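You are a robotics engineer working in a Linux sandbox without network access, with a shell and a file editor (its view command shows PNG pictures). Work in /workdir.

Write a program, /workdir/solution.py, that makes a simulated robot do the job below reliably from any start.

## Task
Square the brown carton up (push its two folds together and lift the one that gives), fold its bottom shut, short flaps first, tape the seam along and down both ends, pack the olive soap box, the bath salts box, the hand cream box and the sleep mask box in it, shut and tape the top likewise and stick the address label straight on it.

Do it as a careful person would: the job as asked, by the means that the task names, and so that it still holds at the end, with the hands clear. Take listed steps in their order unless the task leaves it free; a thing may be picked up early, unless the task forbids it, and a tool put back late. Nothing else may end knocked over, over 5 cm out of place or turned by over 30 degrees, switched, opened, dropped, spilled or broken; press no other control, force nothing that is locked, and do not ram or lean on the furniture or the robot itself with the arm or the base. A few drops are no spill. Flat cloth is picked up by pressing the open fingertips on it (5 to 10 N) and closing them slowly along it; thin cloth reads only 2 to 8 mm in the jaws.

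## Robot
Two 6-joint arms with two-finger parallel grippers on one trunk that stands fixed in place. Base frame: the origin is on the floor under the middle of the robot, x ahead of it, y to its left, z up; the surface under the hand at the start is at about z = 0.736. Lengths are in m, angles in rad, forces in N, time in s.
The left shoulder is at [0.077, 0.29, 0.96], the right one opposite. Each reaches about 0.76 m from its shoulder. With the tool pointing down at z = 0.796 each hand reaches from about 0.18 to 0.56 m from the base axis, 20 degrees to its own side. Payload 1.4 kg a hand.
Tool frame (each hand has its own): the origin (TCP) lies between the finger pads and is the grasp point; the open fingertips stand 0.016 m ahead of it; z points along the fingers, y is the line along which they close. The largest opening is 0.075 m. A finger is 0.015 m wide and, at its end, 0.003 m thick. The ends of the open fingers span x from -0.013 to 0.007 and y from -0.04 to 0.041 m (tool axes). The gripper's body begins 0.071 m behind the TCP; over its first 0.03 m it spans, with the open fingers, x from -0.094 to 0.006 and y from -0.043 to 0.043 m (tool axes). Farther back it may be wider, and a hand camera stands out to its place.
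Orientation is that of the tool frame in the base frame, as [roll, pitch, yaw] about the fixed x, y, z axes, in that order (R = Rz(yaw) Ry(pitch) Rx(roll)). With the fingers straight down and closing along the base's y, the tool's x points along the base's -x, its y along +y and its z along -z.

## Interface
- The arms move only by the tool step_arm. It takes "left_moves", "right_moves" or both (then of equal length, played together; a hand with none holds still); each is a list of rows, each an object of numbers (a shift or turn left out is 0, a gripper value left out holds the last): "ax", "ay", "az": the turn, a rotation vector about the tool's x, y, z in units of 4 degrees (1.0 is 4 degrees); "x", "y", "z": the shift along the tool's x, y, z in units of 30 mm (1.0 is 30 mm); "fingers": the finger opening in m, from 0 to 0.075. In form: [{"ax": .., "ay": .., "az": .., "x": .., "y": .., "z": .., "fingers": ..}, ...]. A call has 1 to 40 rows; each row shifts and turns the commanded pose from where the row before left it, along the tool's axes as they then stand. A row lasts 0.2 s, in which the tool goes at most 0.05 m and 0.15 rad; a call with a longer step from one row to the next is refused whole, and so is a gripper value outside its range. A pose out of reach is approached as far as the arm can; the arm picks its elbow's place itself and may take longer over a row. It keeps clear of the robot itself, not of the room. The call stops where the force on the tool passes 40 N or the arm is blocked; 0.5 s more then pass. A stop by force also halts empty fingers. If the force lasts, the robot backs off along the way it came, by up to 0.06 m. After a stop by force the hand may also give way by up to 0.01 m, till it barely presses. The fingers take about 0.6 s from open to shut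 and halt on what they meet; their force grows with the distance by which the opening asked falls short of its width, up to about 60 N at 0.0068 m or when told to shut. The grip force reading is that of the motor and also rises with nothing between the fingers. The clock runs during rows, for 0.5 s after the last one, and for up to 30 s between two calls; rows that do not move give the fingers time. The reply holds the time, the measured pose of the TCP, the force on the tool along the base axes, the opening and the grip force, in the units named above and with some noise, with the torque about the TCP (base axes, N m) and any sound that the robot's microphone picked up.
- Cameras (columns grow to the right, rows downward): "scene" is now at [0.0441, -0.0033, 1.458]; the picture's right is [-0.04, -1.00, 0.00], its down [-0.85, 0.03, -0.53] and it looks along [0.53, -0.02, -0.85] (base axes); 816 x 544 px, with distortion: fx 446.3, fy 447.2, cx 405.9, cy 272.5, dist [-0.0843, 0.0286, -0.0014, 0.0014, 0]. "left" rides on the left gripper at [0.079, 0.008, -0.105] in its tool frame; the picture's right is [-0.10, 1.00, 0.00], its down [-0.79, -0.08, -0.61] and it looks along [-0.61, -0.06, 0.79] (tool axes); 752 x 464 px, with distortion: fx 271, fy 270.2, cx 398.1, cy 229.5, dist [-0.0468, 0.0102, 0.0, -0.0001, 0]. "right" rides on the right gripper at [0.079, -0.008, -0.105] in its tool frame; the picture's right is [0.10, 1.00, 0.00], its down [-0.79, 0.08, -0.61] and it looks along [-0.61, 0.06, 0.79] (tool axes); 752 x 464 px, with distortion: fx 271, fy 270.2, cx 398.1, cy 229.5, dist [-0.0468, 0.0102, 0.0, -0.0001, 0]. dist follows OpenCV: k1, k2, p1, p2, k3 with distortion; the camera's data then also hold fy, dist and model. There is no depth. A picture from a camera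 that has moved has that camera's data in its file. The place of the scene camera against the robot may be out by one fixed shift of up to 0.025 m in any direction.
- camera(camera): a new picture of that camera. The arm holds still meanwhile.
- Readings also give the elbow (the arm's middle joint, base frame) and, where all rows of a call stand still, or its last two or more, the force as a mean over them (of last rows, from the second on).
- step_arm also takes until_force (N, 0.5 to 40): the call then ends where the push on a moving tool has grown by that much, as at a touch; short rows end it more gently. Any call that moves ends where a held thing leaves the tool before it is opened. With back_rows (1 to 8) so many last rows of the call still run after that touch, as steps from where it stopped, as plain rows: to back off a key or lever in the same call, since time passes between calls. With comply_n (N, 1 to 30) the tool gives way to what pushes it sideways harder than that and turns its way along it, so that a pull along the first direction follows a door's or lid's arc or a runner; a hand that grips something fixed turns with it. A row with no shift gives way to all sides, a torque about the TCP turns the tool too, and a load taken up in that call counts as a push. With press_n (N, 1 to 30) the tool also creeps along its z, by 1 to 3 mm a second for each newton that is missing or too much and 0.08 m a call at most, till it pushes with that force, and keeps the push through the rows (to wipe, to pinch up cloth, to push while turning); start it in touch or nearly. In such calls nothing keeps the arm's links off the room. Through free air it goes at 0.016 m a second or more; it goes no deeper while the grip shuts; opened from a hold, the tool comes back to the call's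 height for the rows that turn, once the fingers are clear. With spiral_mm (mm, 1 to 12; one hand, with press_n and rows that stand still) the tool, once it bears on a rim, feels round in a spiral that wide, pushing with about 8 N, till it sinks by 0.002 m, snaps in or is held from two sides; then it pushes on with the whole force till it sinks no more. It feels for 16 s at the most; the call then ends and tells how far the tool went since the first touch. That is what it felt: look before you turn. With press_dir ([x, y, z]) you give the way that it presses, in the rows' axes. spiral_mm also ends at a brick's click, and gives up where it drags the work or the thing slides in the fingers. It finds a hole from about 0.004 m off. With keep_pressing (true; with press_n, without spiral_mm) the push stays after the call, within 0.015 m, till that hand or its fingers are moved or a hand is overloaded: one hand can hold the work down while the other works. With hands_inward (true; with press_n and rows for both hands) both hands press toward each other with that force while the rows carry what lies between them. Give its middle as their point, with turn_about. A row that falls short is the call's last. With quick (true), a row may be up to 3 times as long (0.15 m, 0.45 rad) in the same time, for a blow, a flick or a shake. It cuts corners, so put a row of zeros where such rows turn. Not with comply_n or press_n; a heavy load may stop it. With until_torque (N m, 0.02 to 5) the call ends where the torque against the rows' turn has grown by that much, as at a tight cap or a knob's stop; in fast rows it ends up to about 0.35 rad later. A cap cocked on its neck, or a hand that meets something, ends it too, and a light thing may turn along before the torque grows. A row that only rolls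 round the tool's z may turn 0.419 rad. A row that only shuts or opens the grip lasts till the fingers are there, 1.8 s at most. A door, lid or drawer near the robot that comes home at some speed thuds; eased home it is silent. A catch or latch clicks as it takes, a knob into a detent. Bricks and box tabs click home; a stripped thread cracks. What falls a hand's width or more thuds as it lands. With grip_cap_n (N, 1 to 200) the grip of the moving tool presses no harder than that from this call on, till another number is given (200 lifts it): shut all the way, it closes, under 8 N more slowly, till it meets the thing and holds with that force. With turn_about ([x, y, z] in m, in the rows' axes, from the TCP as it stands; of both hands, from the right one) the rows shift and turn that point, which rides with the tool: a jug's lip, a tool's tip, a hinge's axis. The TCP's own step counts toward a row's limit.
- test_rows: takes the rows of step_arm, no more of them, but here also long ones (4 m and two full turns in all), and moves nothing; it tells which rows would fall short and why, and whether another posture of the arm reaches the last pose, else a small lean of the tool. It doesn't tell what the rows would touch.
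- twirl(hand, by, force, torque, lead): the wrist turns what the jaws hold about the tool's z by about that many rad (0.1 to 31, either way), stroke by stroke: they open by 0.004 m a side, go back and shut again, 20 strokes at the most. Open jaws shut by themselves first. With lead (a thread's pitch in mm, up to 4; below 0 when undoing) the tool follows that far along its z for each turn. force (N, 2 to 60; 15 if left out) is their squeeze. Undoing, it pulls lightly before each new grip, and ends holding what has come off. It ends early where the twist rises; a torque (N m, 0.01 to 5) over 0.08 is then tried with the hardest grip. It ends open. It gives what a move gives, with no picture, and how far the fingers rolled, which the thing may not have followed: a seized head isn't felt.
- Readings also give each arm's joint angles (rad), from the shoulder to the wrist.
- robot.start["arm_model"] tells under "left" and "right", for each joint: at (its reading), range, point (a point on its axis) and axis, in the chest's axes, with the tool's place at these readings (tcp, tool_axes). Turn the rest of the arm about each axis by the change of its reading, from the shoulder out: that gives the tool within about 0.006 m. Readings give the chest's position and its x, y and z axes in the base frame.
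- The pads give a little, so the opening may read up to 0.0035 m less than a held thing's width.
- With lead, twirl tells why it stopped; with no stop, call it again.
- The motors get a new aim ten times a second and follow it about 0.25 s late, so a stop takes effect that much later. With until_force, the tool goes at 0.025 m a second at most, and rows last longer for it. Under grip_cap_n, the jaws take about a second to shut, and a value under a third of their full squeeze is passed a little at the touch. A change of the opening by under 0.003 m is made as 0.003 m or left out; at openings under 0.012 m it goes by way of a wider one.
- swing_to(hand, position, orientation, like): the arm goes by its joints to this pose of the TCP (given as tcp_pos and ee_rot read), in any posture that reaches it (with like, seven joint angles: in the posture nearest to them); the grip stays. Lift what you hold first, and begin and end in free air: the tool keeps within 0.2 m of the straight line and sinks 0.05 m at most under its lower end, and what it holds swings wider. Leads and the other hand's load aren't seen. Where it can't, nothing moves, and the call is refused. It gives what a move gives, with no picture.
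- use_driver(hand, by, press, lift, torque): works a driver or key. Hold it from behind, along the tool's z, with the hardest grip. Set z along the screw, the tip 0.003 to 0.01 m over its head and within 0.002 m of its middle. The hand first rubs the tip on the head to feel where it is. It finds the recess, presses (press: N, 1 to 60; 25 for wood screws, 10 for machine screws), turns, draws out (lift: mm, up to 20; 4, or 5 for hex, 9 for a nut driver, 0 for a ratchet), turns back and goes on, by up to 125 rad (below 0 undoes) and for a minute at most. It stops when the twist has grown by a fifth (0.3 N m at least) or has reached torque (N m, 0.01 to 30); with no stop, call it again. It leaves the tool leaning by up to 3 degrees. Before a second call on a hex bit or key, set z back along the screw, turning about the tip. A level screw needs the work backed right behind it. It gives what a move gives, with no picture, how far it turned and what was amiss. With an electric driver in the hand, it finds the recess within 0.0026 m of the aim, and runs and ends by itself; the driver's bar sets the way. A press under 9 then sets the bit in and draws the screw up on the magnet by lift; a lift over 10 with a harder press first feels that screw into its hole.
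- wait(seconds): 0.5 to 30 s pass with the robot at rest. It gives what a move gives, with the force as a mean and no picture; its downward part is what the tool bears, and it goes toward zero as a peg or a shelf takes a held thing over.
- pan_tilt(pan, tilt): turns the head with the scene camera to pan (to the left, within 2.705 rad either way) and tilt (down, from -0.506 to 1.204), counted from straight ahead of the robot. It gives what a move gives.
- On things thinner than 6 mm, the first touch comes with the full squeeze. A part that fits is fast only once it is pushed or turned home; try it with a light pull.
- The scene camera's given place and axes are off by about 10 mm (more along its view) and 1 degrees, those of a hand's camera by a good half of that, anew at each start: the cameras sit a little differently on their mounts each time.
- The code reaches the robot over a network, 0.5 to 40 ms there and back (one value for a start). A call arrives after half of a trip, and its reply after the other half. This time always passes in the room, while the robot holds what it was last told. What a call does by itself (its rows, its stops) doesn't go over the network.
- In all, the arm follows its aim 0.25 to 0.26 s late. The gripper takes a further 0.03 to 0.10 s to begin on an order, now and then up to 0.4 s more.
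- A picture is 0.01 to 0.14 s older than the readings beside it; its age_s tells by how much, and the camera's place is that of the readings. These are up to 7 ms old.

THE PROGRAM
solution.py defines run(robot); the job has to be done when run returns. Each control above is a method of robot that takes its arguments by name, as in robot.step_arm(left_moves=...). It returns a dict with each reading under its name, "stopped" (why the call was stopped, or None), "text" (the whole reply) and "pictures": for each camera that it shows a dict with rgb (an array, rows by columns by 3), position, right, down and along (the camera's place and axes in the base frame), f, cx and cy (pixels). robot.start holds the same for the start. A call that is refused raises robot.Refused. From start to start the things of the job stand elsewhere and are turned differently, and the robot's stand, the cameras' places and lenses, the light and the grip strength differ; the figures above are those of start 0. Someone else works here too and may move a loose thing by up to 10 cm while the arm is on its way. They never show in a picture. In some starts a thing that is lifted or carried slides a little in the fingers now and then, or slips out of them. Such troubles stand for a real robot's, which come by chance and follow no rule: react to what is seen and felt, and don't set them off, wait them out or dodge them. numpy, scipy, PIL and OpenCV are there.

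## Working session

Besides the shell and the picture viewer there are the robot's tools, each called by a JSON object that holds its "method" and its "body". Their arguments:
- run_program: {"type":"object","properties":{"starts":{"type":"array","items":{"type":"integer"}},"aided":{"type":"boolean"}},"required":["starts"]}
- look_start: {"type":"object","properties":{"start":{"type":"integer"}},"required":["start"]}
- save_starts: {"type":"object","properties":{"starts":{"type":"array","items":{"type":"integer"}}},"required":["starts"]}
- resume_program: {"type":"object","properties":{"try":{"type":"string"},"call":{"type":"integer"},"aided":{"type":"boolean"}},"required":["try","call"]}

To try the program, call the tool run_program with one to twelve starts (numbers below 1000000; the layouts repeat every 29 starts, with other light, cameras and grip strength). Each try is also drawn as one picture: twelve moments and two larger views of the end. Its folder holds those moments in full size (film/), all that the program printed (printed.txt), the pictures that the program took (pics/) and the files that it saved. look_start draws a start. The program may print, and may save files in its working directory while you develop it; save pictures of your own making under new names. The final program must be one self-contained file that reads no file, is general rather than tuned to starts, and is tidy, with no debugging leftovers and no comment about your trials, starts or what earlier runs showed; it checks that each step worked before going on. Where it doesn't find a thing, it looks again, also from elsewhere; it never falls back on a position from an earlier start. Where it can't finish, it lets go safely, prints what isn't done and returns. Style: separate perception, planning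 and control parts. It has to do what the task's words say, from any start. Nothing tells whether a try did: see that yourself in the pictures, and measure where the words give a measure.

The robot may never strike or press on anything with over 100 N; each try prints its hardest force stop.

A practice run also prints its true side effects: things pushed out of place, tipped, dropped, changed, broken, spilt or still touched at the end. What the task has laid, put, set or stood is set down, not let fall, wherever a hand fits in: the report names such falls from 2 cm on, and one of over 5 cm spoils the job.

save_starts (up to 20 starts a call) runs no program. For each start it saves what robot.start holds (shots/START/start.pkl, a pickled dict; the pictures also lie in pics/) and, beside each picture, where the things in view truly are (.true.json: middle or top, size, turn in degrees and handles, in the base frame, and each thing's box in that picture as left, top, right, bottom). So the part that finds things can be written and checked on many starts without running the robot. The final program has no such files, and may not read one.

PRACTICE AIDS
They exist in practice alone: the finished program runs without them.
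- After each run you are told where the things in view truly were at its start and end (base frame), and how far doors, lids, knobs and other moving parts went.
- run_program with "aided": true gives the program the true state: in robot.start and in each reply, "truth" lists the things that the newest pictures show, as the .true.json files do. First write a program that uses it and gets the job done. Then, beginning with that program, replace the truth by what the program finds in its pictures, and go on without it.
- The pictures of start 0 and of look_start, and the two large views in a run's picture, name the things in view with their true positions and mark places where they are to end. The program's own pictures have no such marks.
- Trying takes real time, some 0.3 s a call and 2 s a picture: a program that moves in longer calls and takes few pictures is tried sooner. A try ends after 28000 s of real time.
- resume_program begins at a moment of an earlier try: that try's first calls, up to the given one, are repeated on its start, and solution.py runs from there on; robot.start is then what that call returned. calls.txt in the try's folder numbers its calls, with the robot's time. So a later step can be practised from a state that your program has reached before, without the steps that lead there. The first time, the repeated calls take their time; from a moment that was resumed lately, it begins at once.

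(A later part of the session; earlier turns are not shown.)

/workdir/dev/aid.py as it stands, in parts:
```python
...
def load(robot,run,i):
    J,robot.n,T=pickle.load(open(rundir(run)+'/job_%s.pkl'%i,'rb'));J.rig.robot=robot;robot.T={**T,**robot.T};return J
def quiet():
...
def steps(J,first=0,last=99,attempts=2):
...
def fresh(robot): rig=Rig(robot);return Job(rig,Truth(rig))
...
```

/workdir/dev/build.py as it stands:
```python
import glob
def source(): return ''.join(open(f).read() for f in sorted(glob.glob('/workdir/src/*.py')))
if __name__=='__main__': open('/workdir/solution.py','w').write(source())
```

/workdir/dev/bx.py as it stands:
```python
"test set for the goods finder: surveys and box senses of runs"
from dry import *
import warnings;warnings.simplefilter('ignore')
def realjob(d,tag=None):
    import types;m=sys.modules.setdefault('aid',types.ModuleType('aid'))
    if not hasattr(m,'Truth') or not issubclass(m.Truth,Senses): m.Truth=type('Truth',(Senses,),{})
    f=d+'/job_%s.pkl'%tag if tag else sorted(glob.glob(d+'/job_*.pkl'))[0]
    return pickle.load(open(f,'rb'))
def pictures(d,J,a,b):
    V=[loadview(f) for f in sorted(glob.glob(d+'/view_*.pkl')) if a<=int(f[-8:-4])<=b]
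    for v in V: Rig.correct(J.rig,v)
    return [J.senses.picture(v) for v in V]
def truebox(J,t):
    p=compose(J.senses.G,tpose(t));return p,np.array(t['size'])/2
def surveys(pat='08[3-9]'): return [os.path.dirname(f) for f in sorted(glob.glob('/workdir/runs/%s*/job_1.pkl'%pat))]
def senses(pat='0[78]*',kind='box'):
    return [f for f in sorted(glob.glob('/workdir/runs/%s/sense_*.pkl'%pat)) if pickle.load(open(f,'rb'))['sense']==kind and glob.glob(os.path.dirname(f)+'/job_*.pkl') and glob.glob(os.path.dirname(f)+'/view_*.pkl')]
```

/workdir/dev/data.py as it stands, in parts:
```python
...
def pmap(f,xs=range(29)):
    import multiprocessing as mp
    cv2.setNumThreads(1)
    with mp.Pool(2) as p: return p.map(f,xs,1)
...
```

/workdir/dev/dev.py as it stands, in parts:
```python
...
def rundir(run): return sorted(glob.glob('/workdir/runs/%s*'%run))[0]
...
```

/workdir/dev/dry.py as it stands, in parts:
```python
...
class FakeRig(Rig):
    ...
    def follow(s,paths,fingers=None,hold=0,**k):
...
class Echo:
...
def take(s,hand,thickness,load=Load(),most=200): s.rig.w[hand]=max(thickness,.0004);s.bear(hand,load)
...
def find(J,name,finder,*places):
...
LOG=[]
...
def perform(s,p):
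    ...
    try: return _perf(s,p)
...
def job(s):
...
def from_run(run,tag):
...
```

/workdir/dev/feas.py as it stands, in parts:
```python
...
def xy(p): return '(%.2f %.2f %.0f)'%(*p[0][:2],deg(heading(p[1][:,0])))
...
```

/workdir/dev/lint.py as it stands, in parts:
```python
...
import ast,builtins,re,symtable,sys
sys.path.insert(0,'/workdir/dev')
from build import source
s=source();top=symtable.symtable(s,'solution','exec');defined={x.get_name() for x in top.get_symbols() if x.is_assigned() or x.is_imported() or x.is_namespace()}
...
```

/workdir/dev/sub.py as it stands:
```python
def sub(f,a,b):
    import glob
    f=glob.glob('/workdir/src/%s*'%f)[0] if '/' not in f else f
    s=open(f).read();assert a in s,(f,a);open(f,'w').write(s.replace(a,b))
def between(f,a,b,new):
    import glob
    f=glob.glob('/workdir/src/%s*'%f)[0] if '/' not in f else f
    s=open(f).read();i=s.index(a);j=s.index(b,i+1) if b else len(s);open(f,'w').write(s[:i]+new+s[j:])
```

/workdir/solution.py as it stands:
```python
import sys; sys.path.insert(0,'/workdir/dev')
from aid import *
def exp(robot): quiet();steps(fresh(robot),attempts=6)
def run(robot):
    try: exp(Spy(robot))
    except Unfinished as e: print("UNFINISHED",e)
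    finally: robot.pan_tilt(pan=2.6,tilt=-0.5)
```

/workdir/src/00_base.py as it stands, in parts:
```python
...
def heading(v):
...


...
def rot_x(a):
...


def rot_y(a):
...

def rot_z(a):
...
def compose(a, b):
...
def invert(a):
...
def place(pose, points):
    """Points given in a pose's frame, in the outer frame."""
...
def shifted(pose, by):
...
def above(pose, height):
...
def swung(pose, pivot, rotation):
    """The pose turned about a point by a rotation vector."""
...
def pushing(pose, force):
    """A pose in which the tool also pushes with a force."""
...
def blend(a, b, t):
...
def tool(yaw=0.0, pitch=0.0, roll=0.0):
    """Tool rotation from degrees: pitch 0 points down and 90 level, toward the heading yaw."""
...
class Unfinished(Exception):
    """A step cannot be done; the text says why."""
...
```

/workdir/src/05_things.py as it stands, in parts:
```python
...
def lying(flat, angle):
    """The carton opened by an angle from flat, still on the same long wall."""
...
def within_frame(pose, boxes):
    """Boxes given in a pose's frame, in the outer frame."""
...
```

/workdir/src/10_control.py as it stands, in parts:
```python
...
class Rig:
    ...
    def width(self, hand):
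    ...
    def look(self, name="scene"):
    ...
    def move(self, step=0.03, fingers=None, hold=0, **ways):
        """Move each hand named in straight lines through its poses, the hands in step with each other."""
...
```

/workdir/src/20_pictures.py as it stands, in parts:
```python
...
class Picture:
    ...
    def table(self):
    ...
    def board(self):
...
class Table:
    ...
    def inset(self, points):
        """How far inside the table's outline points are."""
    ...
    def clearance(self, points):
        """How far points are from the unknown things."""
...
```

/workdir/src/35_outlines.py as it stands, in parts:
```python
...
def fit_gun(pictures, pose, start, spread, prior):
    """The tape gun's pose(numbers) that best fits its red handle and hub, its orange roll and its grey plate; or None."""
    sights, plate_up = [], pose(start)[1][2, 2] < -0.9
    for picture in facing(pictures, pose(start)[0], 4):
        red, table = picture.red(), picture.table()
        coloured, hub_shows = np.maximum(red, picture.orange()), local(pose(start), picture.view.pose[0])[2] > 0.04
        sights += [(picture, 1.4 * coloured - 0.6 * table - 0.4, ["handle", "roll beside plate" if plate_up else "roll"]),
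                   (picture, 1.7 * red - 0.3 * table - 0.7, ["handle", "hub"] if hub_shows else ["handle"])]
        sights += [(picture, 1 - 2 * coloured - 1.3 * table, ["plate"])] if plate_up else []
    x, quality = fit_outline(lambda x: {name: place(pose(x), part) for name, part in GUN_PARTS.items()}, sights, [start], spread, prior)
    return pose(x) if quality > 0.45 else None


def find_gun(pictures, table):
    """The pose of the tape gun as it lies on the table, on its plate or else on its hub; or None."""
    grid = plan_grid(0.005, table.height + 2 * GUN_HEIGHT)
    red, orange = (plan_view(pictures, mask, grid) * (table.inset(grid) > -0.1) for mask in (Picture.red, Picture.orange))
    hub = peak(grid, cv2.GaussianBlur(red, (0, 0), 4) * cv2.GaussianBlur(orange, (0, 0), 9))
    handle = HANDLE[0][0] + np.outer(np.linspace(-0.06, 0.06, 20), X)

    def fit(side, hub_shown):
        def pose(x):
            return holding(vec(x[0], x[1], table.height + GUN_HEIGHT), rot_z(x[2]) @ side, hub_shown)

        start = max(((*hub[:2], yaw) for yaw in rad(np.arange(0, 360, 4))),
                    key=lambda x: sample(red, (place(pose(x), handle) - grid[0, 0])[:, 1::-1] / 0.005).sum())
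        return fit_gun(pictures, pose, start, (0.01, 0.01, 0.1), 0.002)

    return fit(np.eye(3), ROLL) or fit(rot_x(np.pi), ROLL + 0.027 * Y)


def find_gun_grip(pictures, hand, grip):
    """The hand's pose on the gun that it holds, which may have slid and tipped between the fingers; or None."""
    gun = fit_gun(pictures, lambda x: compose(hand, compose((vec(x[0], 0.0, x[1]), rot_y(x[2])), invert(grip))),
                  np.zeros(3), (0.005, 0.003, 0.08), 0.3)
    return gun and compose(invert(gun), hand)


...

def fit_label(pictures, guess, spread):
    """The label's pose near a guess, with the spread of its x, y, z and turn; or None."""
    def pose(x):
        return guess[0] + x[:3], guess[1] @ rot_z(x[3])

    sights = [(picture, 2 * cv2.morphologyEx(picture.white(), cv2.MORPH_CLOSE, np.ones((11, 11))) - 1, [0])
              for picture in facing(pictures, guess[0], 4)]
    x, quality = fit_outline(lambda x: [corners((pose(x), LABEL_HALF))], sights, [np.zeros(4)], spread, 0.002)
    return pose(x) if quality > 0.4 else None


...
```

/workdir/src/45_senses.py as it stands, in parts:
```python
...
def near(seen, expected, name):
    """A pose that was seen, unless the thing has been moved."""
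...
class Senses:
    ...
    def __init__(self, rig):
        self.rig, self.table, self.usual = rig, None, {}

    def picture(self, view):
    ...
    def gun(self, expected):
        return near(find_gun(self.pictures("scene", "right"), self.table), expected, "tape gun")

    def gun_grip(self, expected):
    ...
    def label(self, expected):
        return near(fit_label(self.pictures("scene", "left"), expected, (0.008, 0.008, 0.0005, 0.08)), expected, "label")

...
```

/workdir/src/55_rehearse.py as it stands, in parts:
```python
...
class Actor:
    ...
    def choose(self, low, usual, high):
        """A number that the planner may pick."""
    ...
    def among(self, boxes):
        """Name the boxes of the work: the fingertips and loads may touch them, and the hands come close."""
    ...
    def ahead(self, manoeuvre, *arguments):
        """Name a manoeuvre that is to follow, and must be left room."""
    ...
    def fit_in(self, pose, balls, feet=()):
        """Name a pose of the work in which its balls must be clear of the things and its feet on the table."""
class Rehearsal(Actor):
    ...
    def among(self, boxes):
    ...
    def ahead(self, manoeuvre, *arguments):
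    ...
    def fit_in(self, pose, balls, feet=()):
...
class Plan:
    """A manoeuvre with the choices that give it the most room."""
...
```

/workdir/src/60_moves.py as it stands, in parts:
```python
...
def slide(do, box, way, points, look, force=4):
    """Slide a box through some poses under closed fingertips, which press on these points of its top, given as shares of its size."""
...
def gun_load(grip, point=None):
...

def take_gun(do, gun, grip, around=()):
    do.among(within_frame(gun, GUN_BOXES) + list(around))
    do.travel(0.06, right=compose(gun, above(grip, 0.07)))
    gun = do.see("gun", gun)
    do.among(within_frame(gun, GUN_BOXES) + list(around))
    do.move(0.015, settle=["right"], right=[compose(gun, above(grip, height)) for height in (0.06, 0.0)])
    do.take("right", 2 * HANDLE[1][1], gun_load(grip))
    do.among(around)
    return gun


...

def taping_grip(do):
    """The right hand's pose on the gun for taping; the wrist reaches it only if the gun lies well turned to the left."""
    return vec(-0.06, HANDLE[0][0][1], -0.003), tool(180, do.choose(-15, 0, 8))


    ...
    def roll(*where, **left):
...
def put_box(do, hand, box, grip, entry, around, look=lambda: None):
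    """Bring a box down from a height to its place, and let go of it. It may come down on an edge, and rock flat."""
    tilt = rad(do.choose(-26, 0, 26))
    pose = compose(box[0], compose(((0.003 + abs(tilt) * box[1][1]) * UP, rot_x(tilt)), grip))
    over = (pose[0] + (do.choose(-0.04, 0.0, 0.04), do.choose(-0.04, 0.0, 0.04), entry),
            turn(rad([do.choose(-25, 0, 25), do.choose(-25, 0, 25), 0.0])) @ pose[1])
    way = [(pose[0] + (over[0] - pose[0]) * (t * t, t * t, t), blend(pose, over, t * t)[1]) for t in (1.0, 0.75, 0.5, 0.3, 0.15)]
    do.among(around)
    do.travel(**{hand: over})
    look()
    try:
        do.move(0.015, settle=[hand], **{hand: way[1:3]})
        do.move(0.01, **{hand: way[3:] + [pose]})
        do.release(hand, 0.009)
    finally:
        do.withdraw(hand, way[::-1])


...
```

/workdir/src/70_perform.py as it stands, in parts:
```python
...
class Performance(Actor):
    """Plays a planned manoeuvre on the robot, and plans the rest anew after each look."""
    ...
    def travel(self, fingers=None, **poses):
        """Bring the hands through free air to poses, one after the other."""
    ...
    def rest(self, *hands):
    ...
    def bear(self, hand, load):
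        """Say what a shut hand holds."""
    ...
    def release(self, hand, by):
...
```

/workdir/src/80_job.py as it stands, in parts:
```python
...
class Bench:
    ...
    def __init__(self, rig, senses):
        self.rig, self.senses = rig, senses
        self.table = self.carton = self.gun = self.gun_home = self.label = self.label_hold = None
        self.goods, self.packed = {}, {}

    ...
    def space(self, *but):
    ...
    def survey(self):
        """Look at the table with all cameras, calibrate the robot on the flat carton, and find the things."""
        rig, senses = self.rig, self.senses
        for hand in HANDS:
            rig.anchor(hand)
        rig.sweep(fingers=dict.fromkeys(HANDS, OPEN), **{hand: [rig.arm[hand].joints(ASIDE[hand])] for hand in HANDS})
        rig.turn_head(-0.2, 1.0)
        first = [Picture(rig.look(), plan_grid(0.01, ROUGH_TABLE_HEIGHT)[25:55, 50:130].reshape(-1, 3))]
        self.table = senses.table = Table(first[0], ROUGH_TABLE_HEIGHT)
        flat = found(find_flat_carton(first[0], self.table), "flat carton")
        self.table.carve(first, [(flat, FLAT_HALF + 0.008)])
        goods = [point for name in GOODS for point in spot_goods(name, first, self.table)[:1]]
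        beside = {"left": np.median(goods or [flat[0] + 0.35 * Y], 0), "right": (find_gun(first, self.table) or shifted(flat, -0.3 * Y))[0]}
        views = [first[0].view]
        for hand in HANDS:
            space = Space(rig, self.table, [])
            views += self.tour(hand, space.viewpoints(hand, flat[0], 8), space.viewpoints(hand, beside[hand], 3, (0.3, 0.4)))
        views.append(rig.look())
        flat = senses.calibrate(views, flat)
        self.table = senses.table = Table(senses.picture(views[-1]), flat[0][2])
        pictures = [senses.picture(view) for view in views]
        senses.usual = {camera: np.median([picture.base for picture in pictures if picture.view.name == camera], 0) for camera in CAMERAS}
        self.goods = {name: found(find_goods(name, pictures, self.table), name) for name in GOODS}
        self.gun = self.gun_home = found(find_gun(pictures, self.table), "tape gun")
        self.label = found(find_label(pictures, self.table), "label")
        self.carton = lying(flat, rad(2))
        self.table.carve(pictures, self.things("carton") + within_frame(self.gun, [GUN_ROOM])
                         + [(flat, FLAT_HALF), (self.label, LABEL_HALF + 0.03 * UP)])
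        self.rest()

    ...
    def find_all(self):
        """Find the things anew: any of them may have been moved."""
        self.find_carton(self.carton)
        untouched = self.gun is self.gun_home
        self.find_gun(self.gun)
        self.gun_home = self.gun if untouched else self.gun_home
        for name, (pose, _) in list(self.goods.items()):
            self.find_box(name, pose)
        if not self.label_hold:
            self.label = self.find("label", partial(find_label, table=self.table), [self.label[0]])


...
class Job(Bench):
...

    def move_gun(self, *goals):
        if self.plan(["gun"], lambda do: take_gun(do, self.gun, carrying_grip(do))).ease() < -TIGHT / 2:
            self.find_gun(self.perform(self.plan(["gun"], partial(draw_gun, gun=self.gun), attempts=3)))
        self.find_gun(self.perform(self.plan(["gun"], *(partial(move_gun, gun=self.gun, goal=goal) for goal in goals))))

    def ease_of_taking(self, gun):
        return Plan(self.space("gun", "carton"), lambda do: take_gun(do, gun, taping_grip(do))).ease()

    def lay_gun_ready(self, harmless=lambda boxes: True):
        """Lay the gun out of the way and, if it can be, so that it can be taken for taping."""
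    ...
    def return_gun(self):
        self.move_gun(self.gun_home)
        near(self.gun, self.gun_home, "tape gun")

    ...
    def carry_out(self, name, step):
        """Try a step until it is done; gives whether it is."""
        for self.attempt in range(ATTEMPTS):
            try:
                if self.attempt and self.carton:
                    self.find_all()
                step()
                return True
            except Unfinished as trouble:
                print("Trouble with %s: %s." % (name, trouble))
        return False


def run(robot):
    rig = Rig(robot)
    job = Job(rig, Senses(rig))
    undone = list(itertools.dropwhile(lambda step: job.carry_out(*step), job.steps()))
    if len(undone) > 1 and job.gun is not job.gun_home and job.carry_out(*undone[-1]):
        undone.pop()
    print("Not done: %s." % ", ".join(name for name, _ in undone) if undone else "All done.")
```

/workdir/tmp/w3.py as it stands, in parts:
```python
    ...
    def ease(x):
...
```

View /workdir/tmp/m0.png

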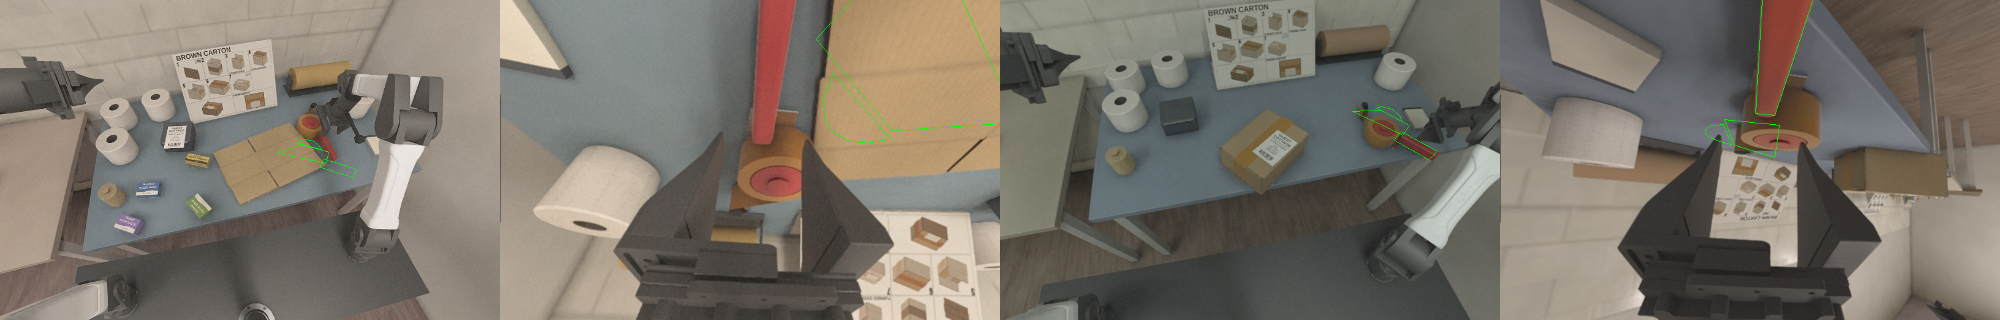

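```bash
cd /workdir && cat > tmp/e.py <<'E'
import sys;sys.path.insert(0,'/workdir/dev')
from sub import *
sub('35','1 - 2 * coloured - 1.3 * table, ["plate"]','1 - 2 * np.maximum(red, picture.board()) - 1.3 * table, ["plate"]')
between('60','def take_gun','def taping_grip','''def take_gun(do, gun, grip, around=(), most=200):
    do.among(within_frame(gun, GUN_BOXES) + list(around))
    do.travel(0.06, right=above(compose(gun, grip), 0.07))
    gun = do.see("gun", gun)
    do.among(within_frame(gun, GUN_BOXES) + list(around))
    do.move(0.015, settle=["right"], right=[above(compose(gun, grip), height) for height in (0.06, 0.0)])
    do.take("right", 2 * HANDLE[1][1], gun_load(grip), most)
    do.among(around)
    return gun


def lay_gun(do, gun, grip, around=()):
    do.move(0.012, right=[compose(gun, grip), pushing(compose(gun, grip), -2 * UP)])
    do.release("right", 0.035)
    do.among(within_frame(gun, GUN_BOXES) + list(around))
    do.move(0.025, right=above(compose(gun, grip), 0.07))


def carrying_grip(do, gun, yaw):
    """The right hand's pose on the gun as it lies. At a yaw of 0 its camera is over the handle, at 180 over the roll."""
    grip = vec(do.choose(-0.09, -0.07, -0.06), HANDLE[0][0][1], -0.003), tool(yaw, do.choose(-30, 0, 30) if yaw else do.choose(-5, 5, 45))
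    return grip if gun[1][2, 2] > 0 else compose(ABOUT_HANDLE, grip)


def gun_spot(do, gun, side):
    """A free place for the gun to lie on one of its sides."""
    pose = vec(do.choose(0.3, 0.46, 0.62), do.choose(-0.68, -0.52, -0.25), gun[0][2]), rot_z(rad(do.choose(-140, 45, 110))) @ side
    do.fit_in(pose, GUN_BALLS, GUN_FEET)
    return pose


def move_gun(do, gun, yaw, goal):
    """Lay the gun in another pose near by."""
    grip = carrying_grip(do, gun, yaw)
    gun, lift = take_gun(do, gun, grip), do.choose(0.01, 0.015, 0.1)
    do.move(0.012, right=[above(compose(blend(gun, goal, t), grip), lift) for t in (0.0, 0.5, 1.0)])
    lay_gun(do, goal, grip)
    return goal


def shift_gun(do, gun, yaw, following):
    """Lay the gun where a manoeuvre can follow."""
    goal = move_gun(do, gun, yaw, gun_spot(do, gun, rot_z(-heading(gun[1][:, 0])) @ gun[1]))
    do.ahead(following, goal)
    return goal


def draw_gun(do, gun, yaw):
    """Slide the gun by its roll to where it can be taken."""
    shift = vec(do.choose(-0.2, -0.08, 0.1), do.choose(-0.12, 0.08, 0.2), 0.0)
    way = [shifted(gun, t * shift) for t in (0.0, 0.3, 0.65, 1.0)]
    rolls = [(place(pose, ROLL), rot_z(heading(gun[1][:, 0]))) for pose in way]
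    do.fit_in(way[-1], GUN_BALLS, GUN_FEET)
    slide(do, (rolls[0], GUN_BOXES[1][1]), rolls[1:], {"right": (-0.25, 0.0)}, partial(do.see, "gun", gun), 9)
    do.ahead(take_gun, way[-1], carrying_grip(do, gun, yaw))
    return way[-1]


def right_gun(do, gun, yaw):
    """Turn the gun over from its hub onto its plate.

    Its nose stays on the table while it swivels in a light grip into line with the fingers, and again after the wrist has rolled it."""
    pitch, point, nose = do.choose(25, 40, 55), HANDLE[0][0] - 0.015 * X, vec(0.15, 0.0, -0.025)
    first, last = ((point, tool(0, do.choose(0, 25, 45), roll)) for roll in (yaw, yaw + 180))
    in_line, goal = (point, tool(0, 90, yaw + 180)), gun_spot(do, gun, np.eye(3))

    def swivelling(gun, lying, raised):
        return [compose(gun, swung(blend(lying, raised, t), nose, t * rad(pitch) * Y)) for t in np.linspace(0.2, 1, 5)]

    gun = take_gun(do, gun, compose(ABOUT_HANDLE, first), most=10)
    rising, sinking = swivelling(compose(gun, ABOUT_HANDLE), first, compose(ABOUT_HANDLE, in_line)), swivelling(goal, last, in_line)[::-1]
    do.bear("right", Load(weight=GUN_WEIGHT / 2))
    do.move(0.012, right=rising)
    do.take("right", 2 * HANDLE[1][1], gun_load(in_line))
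    do.move(0.012, right=above(rising[-1], 0.06))
    do.travel(right=above(sinking[0], 0.06))
    do.move(0.012, right=sinking[0])
    do.take("right", 2 * HANDLE[1][1], Load(weight=GUN_WEIGHT / 2), 10)
    do.move(0.012, right=sinking[1:])
    lay_gun(do, goal, last)
    return goal


''')
sub('60','''        do.move(0.01, **{hand: way[3:] + [pose]})
''','''        do.move(0.01, steer=[hand], **{hand: way[3:] + [pose]})
        do.move(0.01, **{hand: pushing(pose, -1.5 * UP)})
''')
between('80','    def move_gun(self','    def ease_of_taking','''    def work_on_gun(self, *manoeuvres):
        """Perform one of some manoeuvres on the gun, after bringing that to a better place if need be."""
        manoeuvres = [partial(manoeuvre, yaw=yaw) for yaw in (0, 180) for manoeuvre in manoeuvres]

        def plan(*ways):
            return self.plan(["gun"], *(partial(way, gun=self.gun) for way in ways), attempts=2 + self.attempt)

        for shifts_left in (2, 1, 0):
            best = direct = plan(*manoeuvres)
            for shifting in ([partial(shift_gun, yaw=yaw, following=one) for yaw in (0, 180) for one in (manoeuvres[0], manoeuvres[-1])],
                             [partial(draw_gun, yaw=yaw) for yaw in (0, 180)]):
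                if shifts_left and best.ease() < -TIGHT / 2:
                    best = max(best, plan(*shifting), key=Plan.ease)
            self.find_gun(self.perform(best))
            if best is direct:
                return

    def move_gun(self, *goals):
        self.work_on_gun(*(partial(move_gun, goal=goal) for goal in goals))

''')
sub('80','''                    self.find_all()
''','''                    self.find_all()
                    if self.gun[1][2, 2] < 0:
                        self.work_on_gun(right_gun)
''')
E
python3 tmp/e.py; python3 dev/lint.py; python3 tmp/g2.py | head -1;  sed -n 1,200p dev/dry.py
```

```text
[0.21, 0.21, 0.22, 0.25, 0.28, 0.3, 0.33, 0.45, 0.49, 0.56] [[0.81, 0.01], [0.63, -0.12], [0.79, 0.06], [-0.06, 0.6, -0.08, 0.46], [-0.02, 0.6, -0.07, 0.48], [-0.02, 0.6, -0.08, 0.47], [-0.02, 0.61, -0.08, 0.49], [-0.0, 0.59, -0.08, 0.45]]
"kinematic dry run of the whole job: dry.py starts [first last]"
from feas import *
class FakeRig(Rig):
    def joints(s,h): return s.arm[h].joints(s.aim[h])
    def width(s,h): return s.w[h]
    def settle(s,*a,**k): s.t+=.7*bool(a)
    def steer(s,h): pass
    def follow(s,paths,fingers=None,hold=0,**k):
        s.t+=.5+.2*(hold+max(map(len,paths.values())))
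        for h,p in paths.items(): s.aim[h]=p[-1]
        s.w.update(fingers or {})
class Echo:
    def __getattr__(s,n): return lambda e=None,*a:e
def take(s,hand,thickness,load=Load(),most=200): s.rig.w[hand]=max(thickness,.0004);s.bear(hand,load)
Performance.take=take
def find(J,name,finder,*places):
    J.rest();return {'carton':J.carton,'tape gun':J.gun,'label':J.label}.get(name) or J.goods.get(name) or finder.keywords['guess']
Bench.find=find;sol.tape_shares=lambda *a:[1]
LOG=[]
_perf=Job.perform;DONE=[];T0=[0]
def perform(s,p):
    if p.ease()<.001 or VERB: LOG.append('%s%s %s [%.0fs]'%(p.manoeuvre.func.__name__,brief(result(p)),worst(p),time.process_time()-T0[0]))
    DONE.append(p.manoeuvre.func.__name__)
    try: return _perf(s,p)
    finally: T0[0]=time.process_time()
Job.perform=perform;Performance.let_go=lambda s:0
VERB='-v' in sys.argv
def job(s):
    rig,f,B,g,l,tb=W(s);rig.__class__=FakeRig;rig.t=0;rig.w=dict.fromkeys(HANDS,OPEN)
    J=Job(rig,Echo());J.table,J.carton,J.goods,J.gun,J.gun_home,J.label=tb,lying(f,rad(2)),B,g,g,l;return J
def from_run(run,tag):
    "a Job saved by a real run, on the fake rig"
    import types;m=sys.modules.setdefault('aid',types.ModuleType('aid'))
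    if not hasattr(m,'Truth'): m.Truth=type('Truth',(),{})
    J=pickle.load(open(rundir(run)+'/job_%s.pkl'%tag,'rb'))[0];rig=J.rig;rig.w={h:rig.width(h) for h in HANDS};rig.__class__=FakeRig;rig.t=0;J.senses=Echo();return J
def at(s,a): J=job(s);J.__dict__.update(pickle.load(open('/workdir/tmp/dry%d_%d.pkl'%(s,a),'rb')));return J
def one(s):
    LOG.clear();DONE.clear();t=time.process_time();J=job(s);J.rest();end='ok'
    a,b=[int(x) for x in sys.argv[2:4]] if len(sys.argv)>3 else (1,99)
    if a>1: J.__dict__.update(pickle.load(open('/workdir/tmp/dry%d_%d.pkl'%(s,a),'rb')))
    try:
        for i,(n,f) in list(enumerate(J.steps()))[a:b+1]:
            f();pickle.dump({k:v for k,v in J.__dict__.items() if k!='senses'},open('/workdir/tmp/dry%d_%d.pkl'%(s,i+1),'wb'))
    except Unfinished as e: end='FAIL %d %s: %s'%(i,n,e)
    print('%d %s sim %.0f cpu %.0f %s'%(s,end,J.rig.t,time.process_time()-t,' '.join('%s*%d'%(k,DONE.count(k)) for k in('move_gun','shift_flat','shift_open','shift_shut','move_box') if k in DONE))+''.join('\n    '+l for l in LOG),flush=True)
if __name__=='__main__': pmap(one,eval(sys.argv[1]))Exception ignored on flushing sys.stdout:
BrokenPipeError: [Errno 32] Broken pipe
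```

```bash
cd /workdir && cat > tmp/e.py <<'E'
import sys;sys.path.insert(0,'/workdir/dev')
from sub import *
sub('35','''its orange roll and its grey plate; or None."""''','''its orange roll and its grey plate, and how well."""''')
sub('35','''    return pose(x) if quality > 0.45 else None


def find_gun(''','''    return pose(x), quality


def find_gun(''')
sub('35','''    return fit(np.eye(3), ROLL) or fit(rot_x(np.pi), ROLL + 0.027 * Y)
''','''    gun, quality = max(fit(np.eye(3), ROLL), fit(rot_x(np.pi), ROLL + 0.027 * Y), key=lambda one: one[1])
    return gun if quality > 0.42 else None
''')
sub('35','''    gun = fit_gun(pictures, lambda x: compose(hand, compose((vec(x[0], 0.0, x[1]), rot_y(x[2])), invert(grip))),
                  np.zeros(3), (0.005, 0.003, 0.08), 0.3)
    return gun and compose(invert(gun), hand)
''','''    gun, quality = fit_gun(pictures, lambda x: compose(hand, compose((vec(x[0], 0.0, x[1]), rot_y(x[2])), invert(grip))),
                           np.zeros(3), (0.005, 0.003, 0.08), 0.3)
    return compose(invert(gun), hand) if quality > 0.45 else None
''')
sub('45','''        self.rig, self.table, self.usual = rig, None, {}
''','''        self.rig, self.table, self.usual, self.gun_home = rig, None, {}, None
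''')
sub('45','''        return near(find_gun(self.pictures("scene", "right"), self.table), expected, "tape gun")
''','''        """The tape gun, about to be taken; where it lies the first time is its home."""
        gun = near(find_gun(self.pictures("scene", "right"), self.table), expected, "tape gun")
        self.gun_home = self.gun_home or gun
        return gun
''')
sub('80','self.gun = self.gun_home = self.label =','self.gun = self.label =')
sub('80','self.gun = self.gun_home = found','self.gun = found')
sub('80','''        untouched = self.gun is self.gun_home
''','')
sub('80','''        self.gun_home = self.gun if untouched else self.gun_home
''','')
sub('80','''        self.move_gun(self.gun_home)
        near(self.gun, self.gun_home, "tape gun")''','''        self.move_gun(self.senses.gun_home)
        near(self.gun, self.senses.gun_home, "tape gun")''')
sub('80','job.gun is not job.gun_home and','job.senses.gun_home and')
sub('/workdir/dev/dry.py','''class Echo:
''','''class Echo:
    gun_home=None
    def gun(s,e): s.gun_home=s.gun_home or e;return e
''')
sub('/workdir/dev/dry.py','''s.rig.w[hand]=max(thickness,.0004);s.bear(hand,load)''','''s.rig.w[hand]=max(thickness,.0004);s.rig.load[hand]=load._replace(source=s.rig.load[hand].source or s.rig.aim[hand][:2])''')
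sub('/workdir/dev/dry.py','''rig.t=0;J.senses=Echo();return J''','''rig.t=0;h=J.__dict__.get('gun_home') or J.senses.gun_home;J.senses=Echo();J.senses.gun_home=h;return J''')
sub('/workdir/dev/dry.py','''J.gun,J.gun_home,J.label''','''J.gun,J.senses.gun_home,J.label''')
sub('/workdir/dev/aid.py','''J.gun,J.gun_home,J.label=tb,lying(f,rad(2)),B,g,g,l''','''J.gun,J.label=tb,lying(f,rad(2)),B,g,l''')
sub('/workdir/dev/aid.py','''robot.T={**T,**robot.T};return J''','''robot.T={**T,**robot.T};J.senses.__dict__.setdefault('gun_home',J.__dict__.get('gun_home'));return J''')
E
python3 tmp/e.py; python3 dev/lint.py; cat > tmp/g3.py <<'E'
"dropped guns: right it, lay ready, return (dry)"
import sys;sys.path.insert(0,'/workdir/dev')
from bx import *
import dry
RUNS=['096_start%d'%s for s in(87,69,70,73,80,81,82,83,84,85,86,88)]
def one(k):
    run=RUNS[k%12];L=[l for l in open(rundir(run)+'/log.txt') if ' tape (' in l][0];J=from_run(run,'c'+L.split()[1][1:]);J.rest();rng=np.random.default_rng(k)
    while 1:
        g=vec(rng.uniform(.36,.62),rng.uniform(-.7,-.35),J.gun[0][2]),rot_z(rng.uniform(-np.pi,np.pi))@rot_x(np.pi*(k%3<2))
        if k==0: g=vec(.5,-.504,J.gun[0][2]),rot_z(rad(98))@rot_x(np.pi);break
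        if J.table.inset(place(g,GUN_FEET)).min()>0 and J.space('gun').clearance(place(g,GUN_BALLS[:,:3]),GUN_BALLS[:,3],True)>0: break
    J.gun=g;LOG.clear();DONE.clear();t=time.process_time();end='ok'
    def ready():
        if J.gun[1][2,2]<0: J.work_on_gun(right_gun)
        if J.ease_of_taking(J.gun)<TIGHT/2: J.lay_gun_ready()
        if J.ease_of_taking(J.gun)<-TIGHT: raise Unfinished('not ready')
    for step in(ready,J.return_gun):
        for J.attempt in range(1,4):
            try: step();break
            except Unfinished as e: LOG.append(str(e))
        else: end='FAIL';break
    print(k,xy(g),int(g[1][2,2]),end,' '.join(DONE),'cpu %.0f'%(time.process_time()-t),''.join('\n    '+l for l in LOG[:4]),flush=True)
pmap(one,eval(sys.argv[1]))
E
timeout 570 python3 tmp/g3.py "range(12)"
```

```text
1 (0.61 -0.59 -28) -1 ok right_gun move_gun cpu 1 
2 (0.53 -0.50 -126) 1 ok move_gun cpu 0 
3 (0.39 -0.56 6) -1 ok right_gun move_gun cpu 0 
0 (0.50 -0.50 98) -1 ok shift_gun right_gun move_gun cpu 4 
5 (0.57 -0.42 6) 1 ok move_gun move_gun cpu 1 
4 (0.61 -0.52 171) -1 ok draw_gun shift_gun right_gun move_gun cpu 10 
7 (0.42 -0.59 134) -1 ok shift_gun right_gun move_gun cpu 3 
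6 (0.56 -0.68 -105) -1 ok draw_gun shift_gun right_gun move_gun move_gun cpu 12 
8 (0.57 -0.40 -39) 1 ok move_gun move_gun cpu 5 
10 (0.40 -0.52 -131) -1 ok shift_gun right_gun move_gun cpu 3 
11 (0.39 -0.53 37) 1 ok move_gun cpu 0 
9 (0.56 -0.45 150) -1 ok shift_gun right_gun move_gun cpu 5 
```

```bash
cd /workdir && cat dev/mk.sh; tail -3 runs/096_start87/calls.txt | cut -c1-100; bash dev/mk.sh <<'E'
def exp(robot):
    J=load(robot,'096_start87','end');LOUD.append(1)
    _m=Performance.move
    def m(s,*a,**k):
        try: _m(s,*a,**k)
        finally:
            if s.plan.manoeuvre.func.__name__=='right_gun':
                g=s.rig.look().truth.get('red tape gun');print(robot.n,np.round(s.rig.lag('right')*1000),s.rig.width('right'),g and (g['centre'],g['yaw'],g['tilt']))
    Performance.move=m
    J.find_all();J.attempt=1;J.work_on_gun(right_gun)
    Performance.move=_m;LOUD.clear()
    steps(J,2,2,attempts=2)
E
```

```text
#!/bin/bash
{ echo "import sys; sys.path.insert(0,'/workdir/dev')"; echo "from aid import *"; cat; cat <<'X'
def run(robot):
    try: exp(Spy(robot))
    except Unfinished as e: print("UNFINISHED",e)
    finally: robot.pan_tilt(pan=2.6,tilt=-0.5)
X
} > /workdir/solution.py
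python3 /workdir/dev/lint.py
295 611.2 s camera
296 611.2 s camera
297 614.1 s pan_tilt
```

{"method": "resume_program", "body": {"try": "096_start87", "call": 296, "aided": true}}

```text
start 87: the program ran to its end; ended at 846 s after 188 calls; force stops 0; side effects: none; picture: runs/097_start87/film.png
truly, at the start (base frame, m): brown carton middle [0.432, -0.17, 0.738], turned -104.0 degrees; olive soap box middle [0.35, 0.076, 0.752], turned 108.0 degrees; brown carton inside top [0.389, -0.159, 0.82], turned -104.0 degrees; bath salts box middle [0.347, 0.195, 0.757], turned -50.0 degrees; hand cream box middle [0.48, 0.068, 0.752], turned -93.0 degrees; sleep mask box middle [0.474, 0.229, 0.75], turned -176.0 degrees; address label middle [0.607, 0.041, 0.811], turned -107.0 degrees; brown carton front bottom flap middle [0.343, -0.148, 0.738], turned to 0.0 degrees (shut 90.0, open 0.0); brown carton left bottom flap middle [0.355, -0.119, 0.745], turned to 0.0 degrees (shut 90.0, open 0.0); brown carton left wall middle [0.439, -0.14, 0.745], turned to 2.0 degrees (shut 90.0, open 0.0); brown carton back bottom flap middle [0.305, -0.303, 0.747], turned to 0.0 degrees (shut 90.0, open 0.0); brown carton back wall middle [0.394, -0.325, 0.747], turned to 178.0 degrees (shut 90.0, open 0.0); brown carton left top flap middle [0.524, -0.161, 0.745], turned to 0.0 degrees (shut 90.0, open 0.0); brown carton front top flap middle [0.521, -0.192, 0.738], turned to 0.0 degrees (shut 90.0, open 0.0); brown carton back top flap middle [0.482, -0.347, 0.747], turned to 0.0 degrees (shut 90.0, open 0.0); twine spool middle [0.457, 0.327, 0.778], turned -95.0 degrees
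truly, at the end (base frame, m): brown carton middle [0.322, -0.24, 0.868], turned -61.0 degrees; olive soap box middle [0.35, 0.076, 0.752], turned 108.0 degrees; brown carton inside top [0.394, -0.201, 0.912], turned -61.0 degrees; bath salts box middle [0.347, 0.195, 0.757], turned -50.0 degrees; hand cream box middle [0.48, 0.069, 0.752], turned -93.0 degrees; sleep mask box middle [0.474, 0.229, 0.75], turned -176.0 degrees; address label middle [0.607, 0.041, 0.811], turned -107.0 degrees; brown carton right bottom flap middle [0.431, -0.265, 0.914], turned to 90.0 degrees (shut 90.0, open 0.0); brown carton right wall middle [0.449, -0.301, 0.868], turned to 87.9 degrees (shut 90.0, open 0.0); brown carton front bottom flap middle [0.358, -0.22, 0.918], turned to 90.3 degrees (shut 90.0, open 0.0); red tape gun middle [0.469, -0.538, 0.765], turned 42.0 degrees; brown carton right top flap middle [0.449, -0.301, 0.78], turned to 0.7 degrees (shut 90.0, open 0.0); brown carton back bottom flap middle [0.433, -0.186, 0.918], turned to 90.3 degrees (shut 90.0, open 0.0); brown carton front top flap middle [0.323, -0.239, 0.776], turned to 0.5 degrees (shut 90.0, open 0.0); note pad middle [0.351, -0.738, 0.742], turned -103.0 degrees; brown carton left bottom flap middle [0.36, -0.141, 0.914], turned to 90.0 degrees (shut 90.0, open 0.0)
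truly, parts that move: brown carton front bottom flap turns from 90 (shut) to 0 (open) degrees: 0 at the start, -2.8 to 90.3 on the way, 90.3 at the end; brown carton left bottom flap turns from 90 (shut) to 0 (open) degrees: 0 at the start, -29 to 132.9 on the way, 90 at the end; brown carton left wall turns from 90 (shut) to 0 (open) degrees: 2 at the start, 2 to 135 on the way, 87.9 at the end; brown carton back bottom flap turns from 90 (shut) to 0 (open) degrees: 0 at the start, -1.4 to 90.3 on the way, 90.3 at the end; brown carton back wall turns from 90 (shut) to 0 (open) degrees: 178 at the start, 45 to 178 on the way, 92.1 at the end; brown carton left top flap turns from 90 (shut) to 0 (open) degrees: 0 at the start, -0.8 to 0 on the way, -0.6 at the end; brown carton front top flap turns from 90 (shut) to 0 (open) degrees: 0 at the start, -0.2 to 1.5 on the way, 0.5 at the end; brown carton back top flap turns from 90 (shut) to 0 (open) degrees: 0 at the start, -1.7 to 2.5 on the way, 0.1 at the end
#299 find carton d[0 0 0] r[0 0 0] th88 up[42 90 43 88] lo[0 0 0 0] ERR d[0 0 -1] r[0 0 0] th-0 up[3 1 1 0] lo[0 -1 0 0] ag0.68
#302 find gun d[48 27 0] r[157 87 0] ERR d[0 4 0] r[180 0 0]
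#305 find box d[-1 -2 0] r[0 0 -2] ERR d[1 -2 0] r[0 0 -1]
#308 find box d[-2 -1 0] r[0 0 -1] ERR d[-1 -1 0] r[0 0 -2]
#311 find box d[-3 3 0] r[0 0 -1] ERR d[-2 2 0] r[0 0 0]
#314 find box d[0 0 0] r[0 0 -1] ERR d[-1 0 0] r[0 0 0]
#317 find label d[-1 -1 0] r[0 0 -1] ERR d[-2 -1 -1] r[0 0 -1]
> #317 shift_gun (0.46 -0.52 45) 
#321 gun d[-2 3 0] r[0 0 3] ERR d[-1 -3 0] r[180 -2 0]
#333 find gun d[-4 -6 0] r[0 0 0] ERR d[-2 3 0] r[180 0 0]
> #333 right_gun (0.47 -0.50 46) 
#338 gun d[4 5 0] r[0 0 -1] ERR d[2 -1 0] r[180 1 0]
342 [ 2. -2. -1.] 0.0603 ([0.454, -0.518, 0.763], 45.0, 176)
345 [-7.  1. -4.] 0.022 ([0.48, -0.484, 0.853], 46.0, 138)
348 [-1.  2.  2.] 0.0218 ([0.488, -0.483, 0.921], 45.0, 140)
353 [-0. -3. -1.] 0.0218 ([0.502, -0.464, 0.858], 45.0, 39)
356 [ 6. -5.  5.] 0.022 ([0.469, -0.506, 0.783], 46.0, 8)
358 [ 6. -6.  9.] 0.022 ([0.466, -0.51, 0.766], 46.0, 1)
361 [-2.  0. -5.] 0.0569 ([0.466, -0.511, 0.765], 45.0, 0)
#365 find gun d[-13 -6 0] r[0 0 0] ERR d[-1 2 0] r[0 0 1]
> #365 shift_open (0.40 -0.21 -62) 
> #379 tape (0.40 -0.21 -62) 
  #389 stopped in row 4 (right hand): the held thing left the tool; the commanded pose is now the measured one
Trouble with shutting and taping the bottom: an arm was stopped: stopped in row 4 (right hand): the held thing left the tool; the commanded pose is now the measured one.
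> #416 tape (0.40 -0.21 -62) 
  #443 heard: rip
  #444 heard: rip
  #448 heard: rip
  #449 heard: rip
  #450 heard: rip
  #454 heard: rip
  #455 heard: rip, rip
  #456 heard: rip
  #458 heard: rip
  #462 heard: rip
  #463 heard: rip
  #464 heard: rip
  #465 heard: snap
tape shares [1.0, 1.0, 1.0]
== step 3 at call 483 t 843 cpu 42
```

```bash
cd /workdir && cat > tmp/e.py <<'E'
import sys;sys.path.insert(0,'/workdir/dev')
from sub import *
sub('80','''        if not self.label_hold:
            self.label = self.find("label", partial(find_label, table=self.table), [self.label[0]])
''','''        if not self.label_hold or fit_label(self.senses.pictures(), self.label):
            self.label, self.label_hold = self.find("label", partial(find_label, table=self.table), [self.label[0]]), None
''')
sub('35','def fit_label(pictures, guess, spread):','def fit_label(pictures, guess, spread=(0.008, 0.008, 0.0005, 0.08)):')
sub('45',''', expected, (0.008, 0.008, 0.0005, 0.08)), expected''',''', expected), expected''')
E
python3 tmp/e.py
timeout 560 python3 dev/dry.py "[2,3,4,5]"; bash dev/mk.sh <<'E'
def exp(robot): quiet();steps(fresh(robot),attempts=6)
E
rm -rf keep/src_098; cp -r src keep/src_098; df -h /workdir | tail -1
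```

```text
3 ok sim 911 cpu 131 move_gun*2 shift_open*1 shift_shut*1 move_box*3
    open_up(0.40 -0.34 -98) -2 lift_and_shear:151 l.self [6s]
    stand_up(0.35 -0.14 -93) -2 lift_and_shear:151 l.self [0s]
2 ok sim 987 cpu 135 move_gun*2 shift_open*2 shift_shut*1 move_box*4
    set_upright(0.47 -0.14 -93) -2 try_packing:674 fit, 4 roll_over:544 r.J4 [15s]
5 ok sim 918 cpu 80 move_gun*2 move_box*4
    stand_up(0.43 -0.14 -85) -38 tuck:254 l.reach, -33 tuck:255 l.reach [14s]
    lay_label 1 lay_label:768 r.J4, 2 lay_label:769 arms [1s]
4 ok sim 945 cpu 110 move_gun*2 shift_shut*1 move_box*5
/dev/vda        252G   14G   68G  17% /
```

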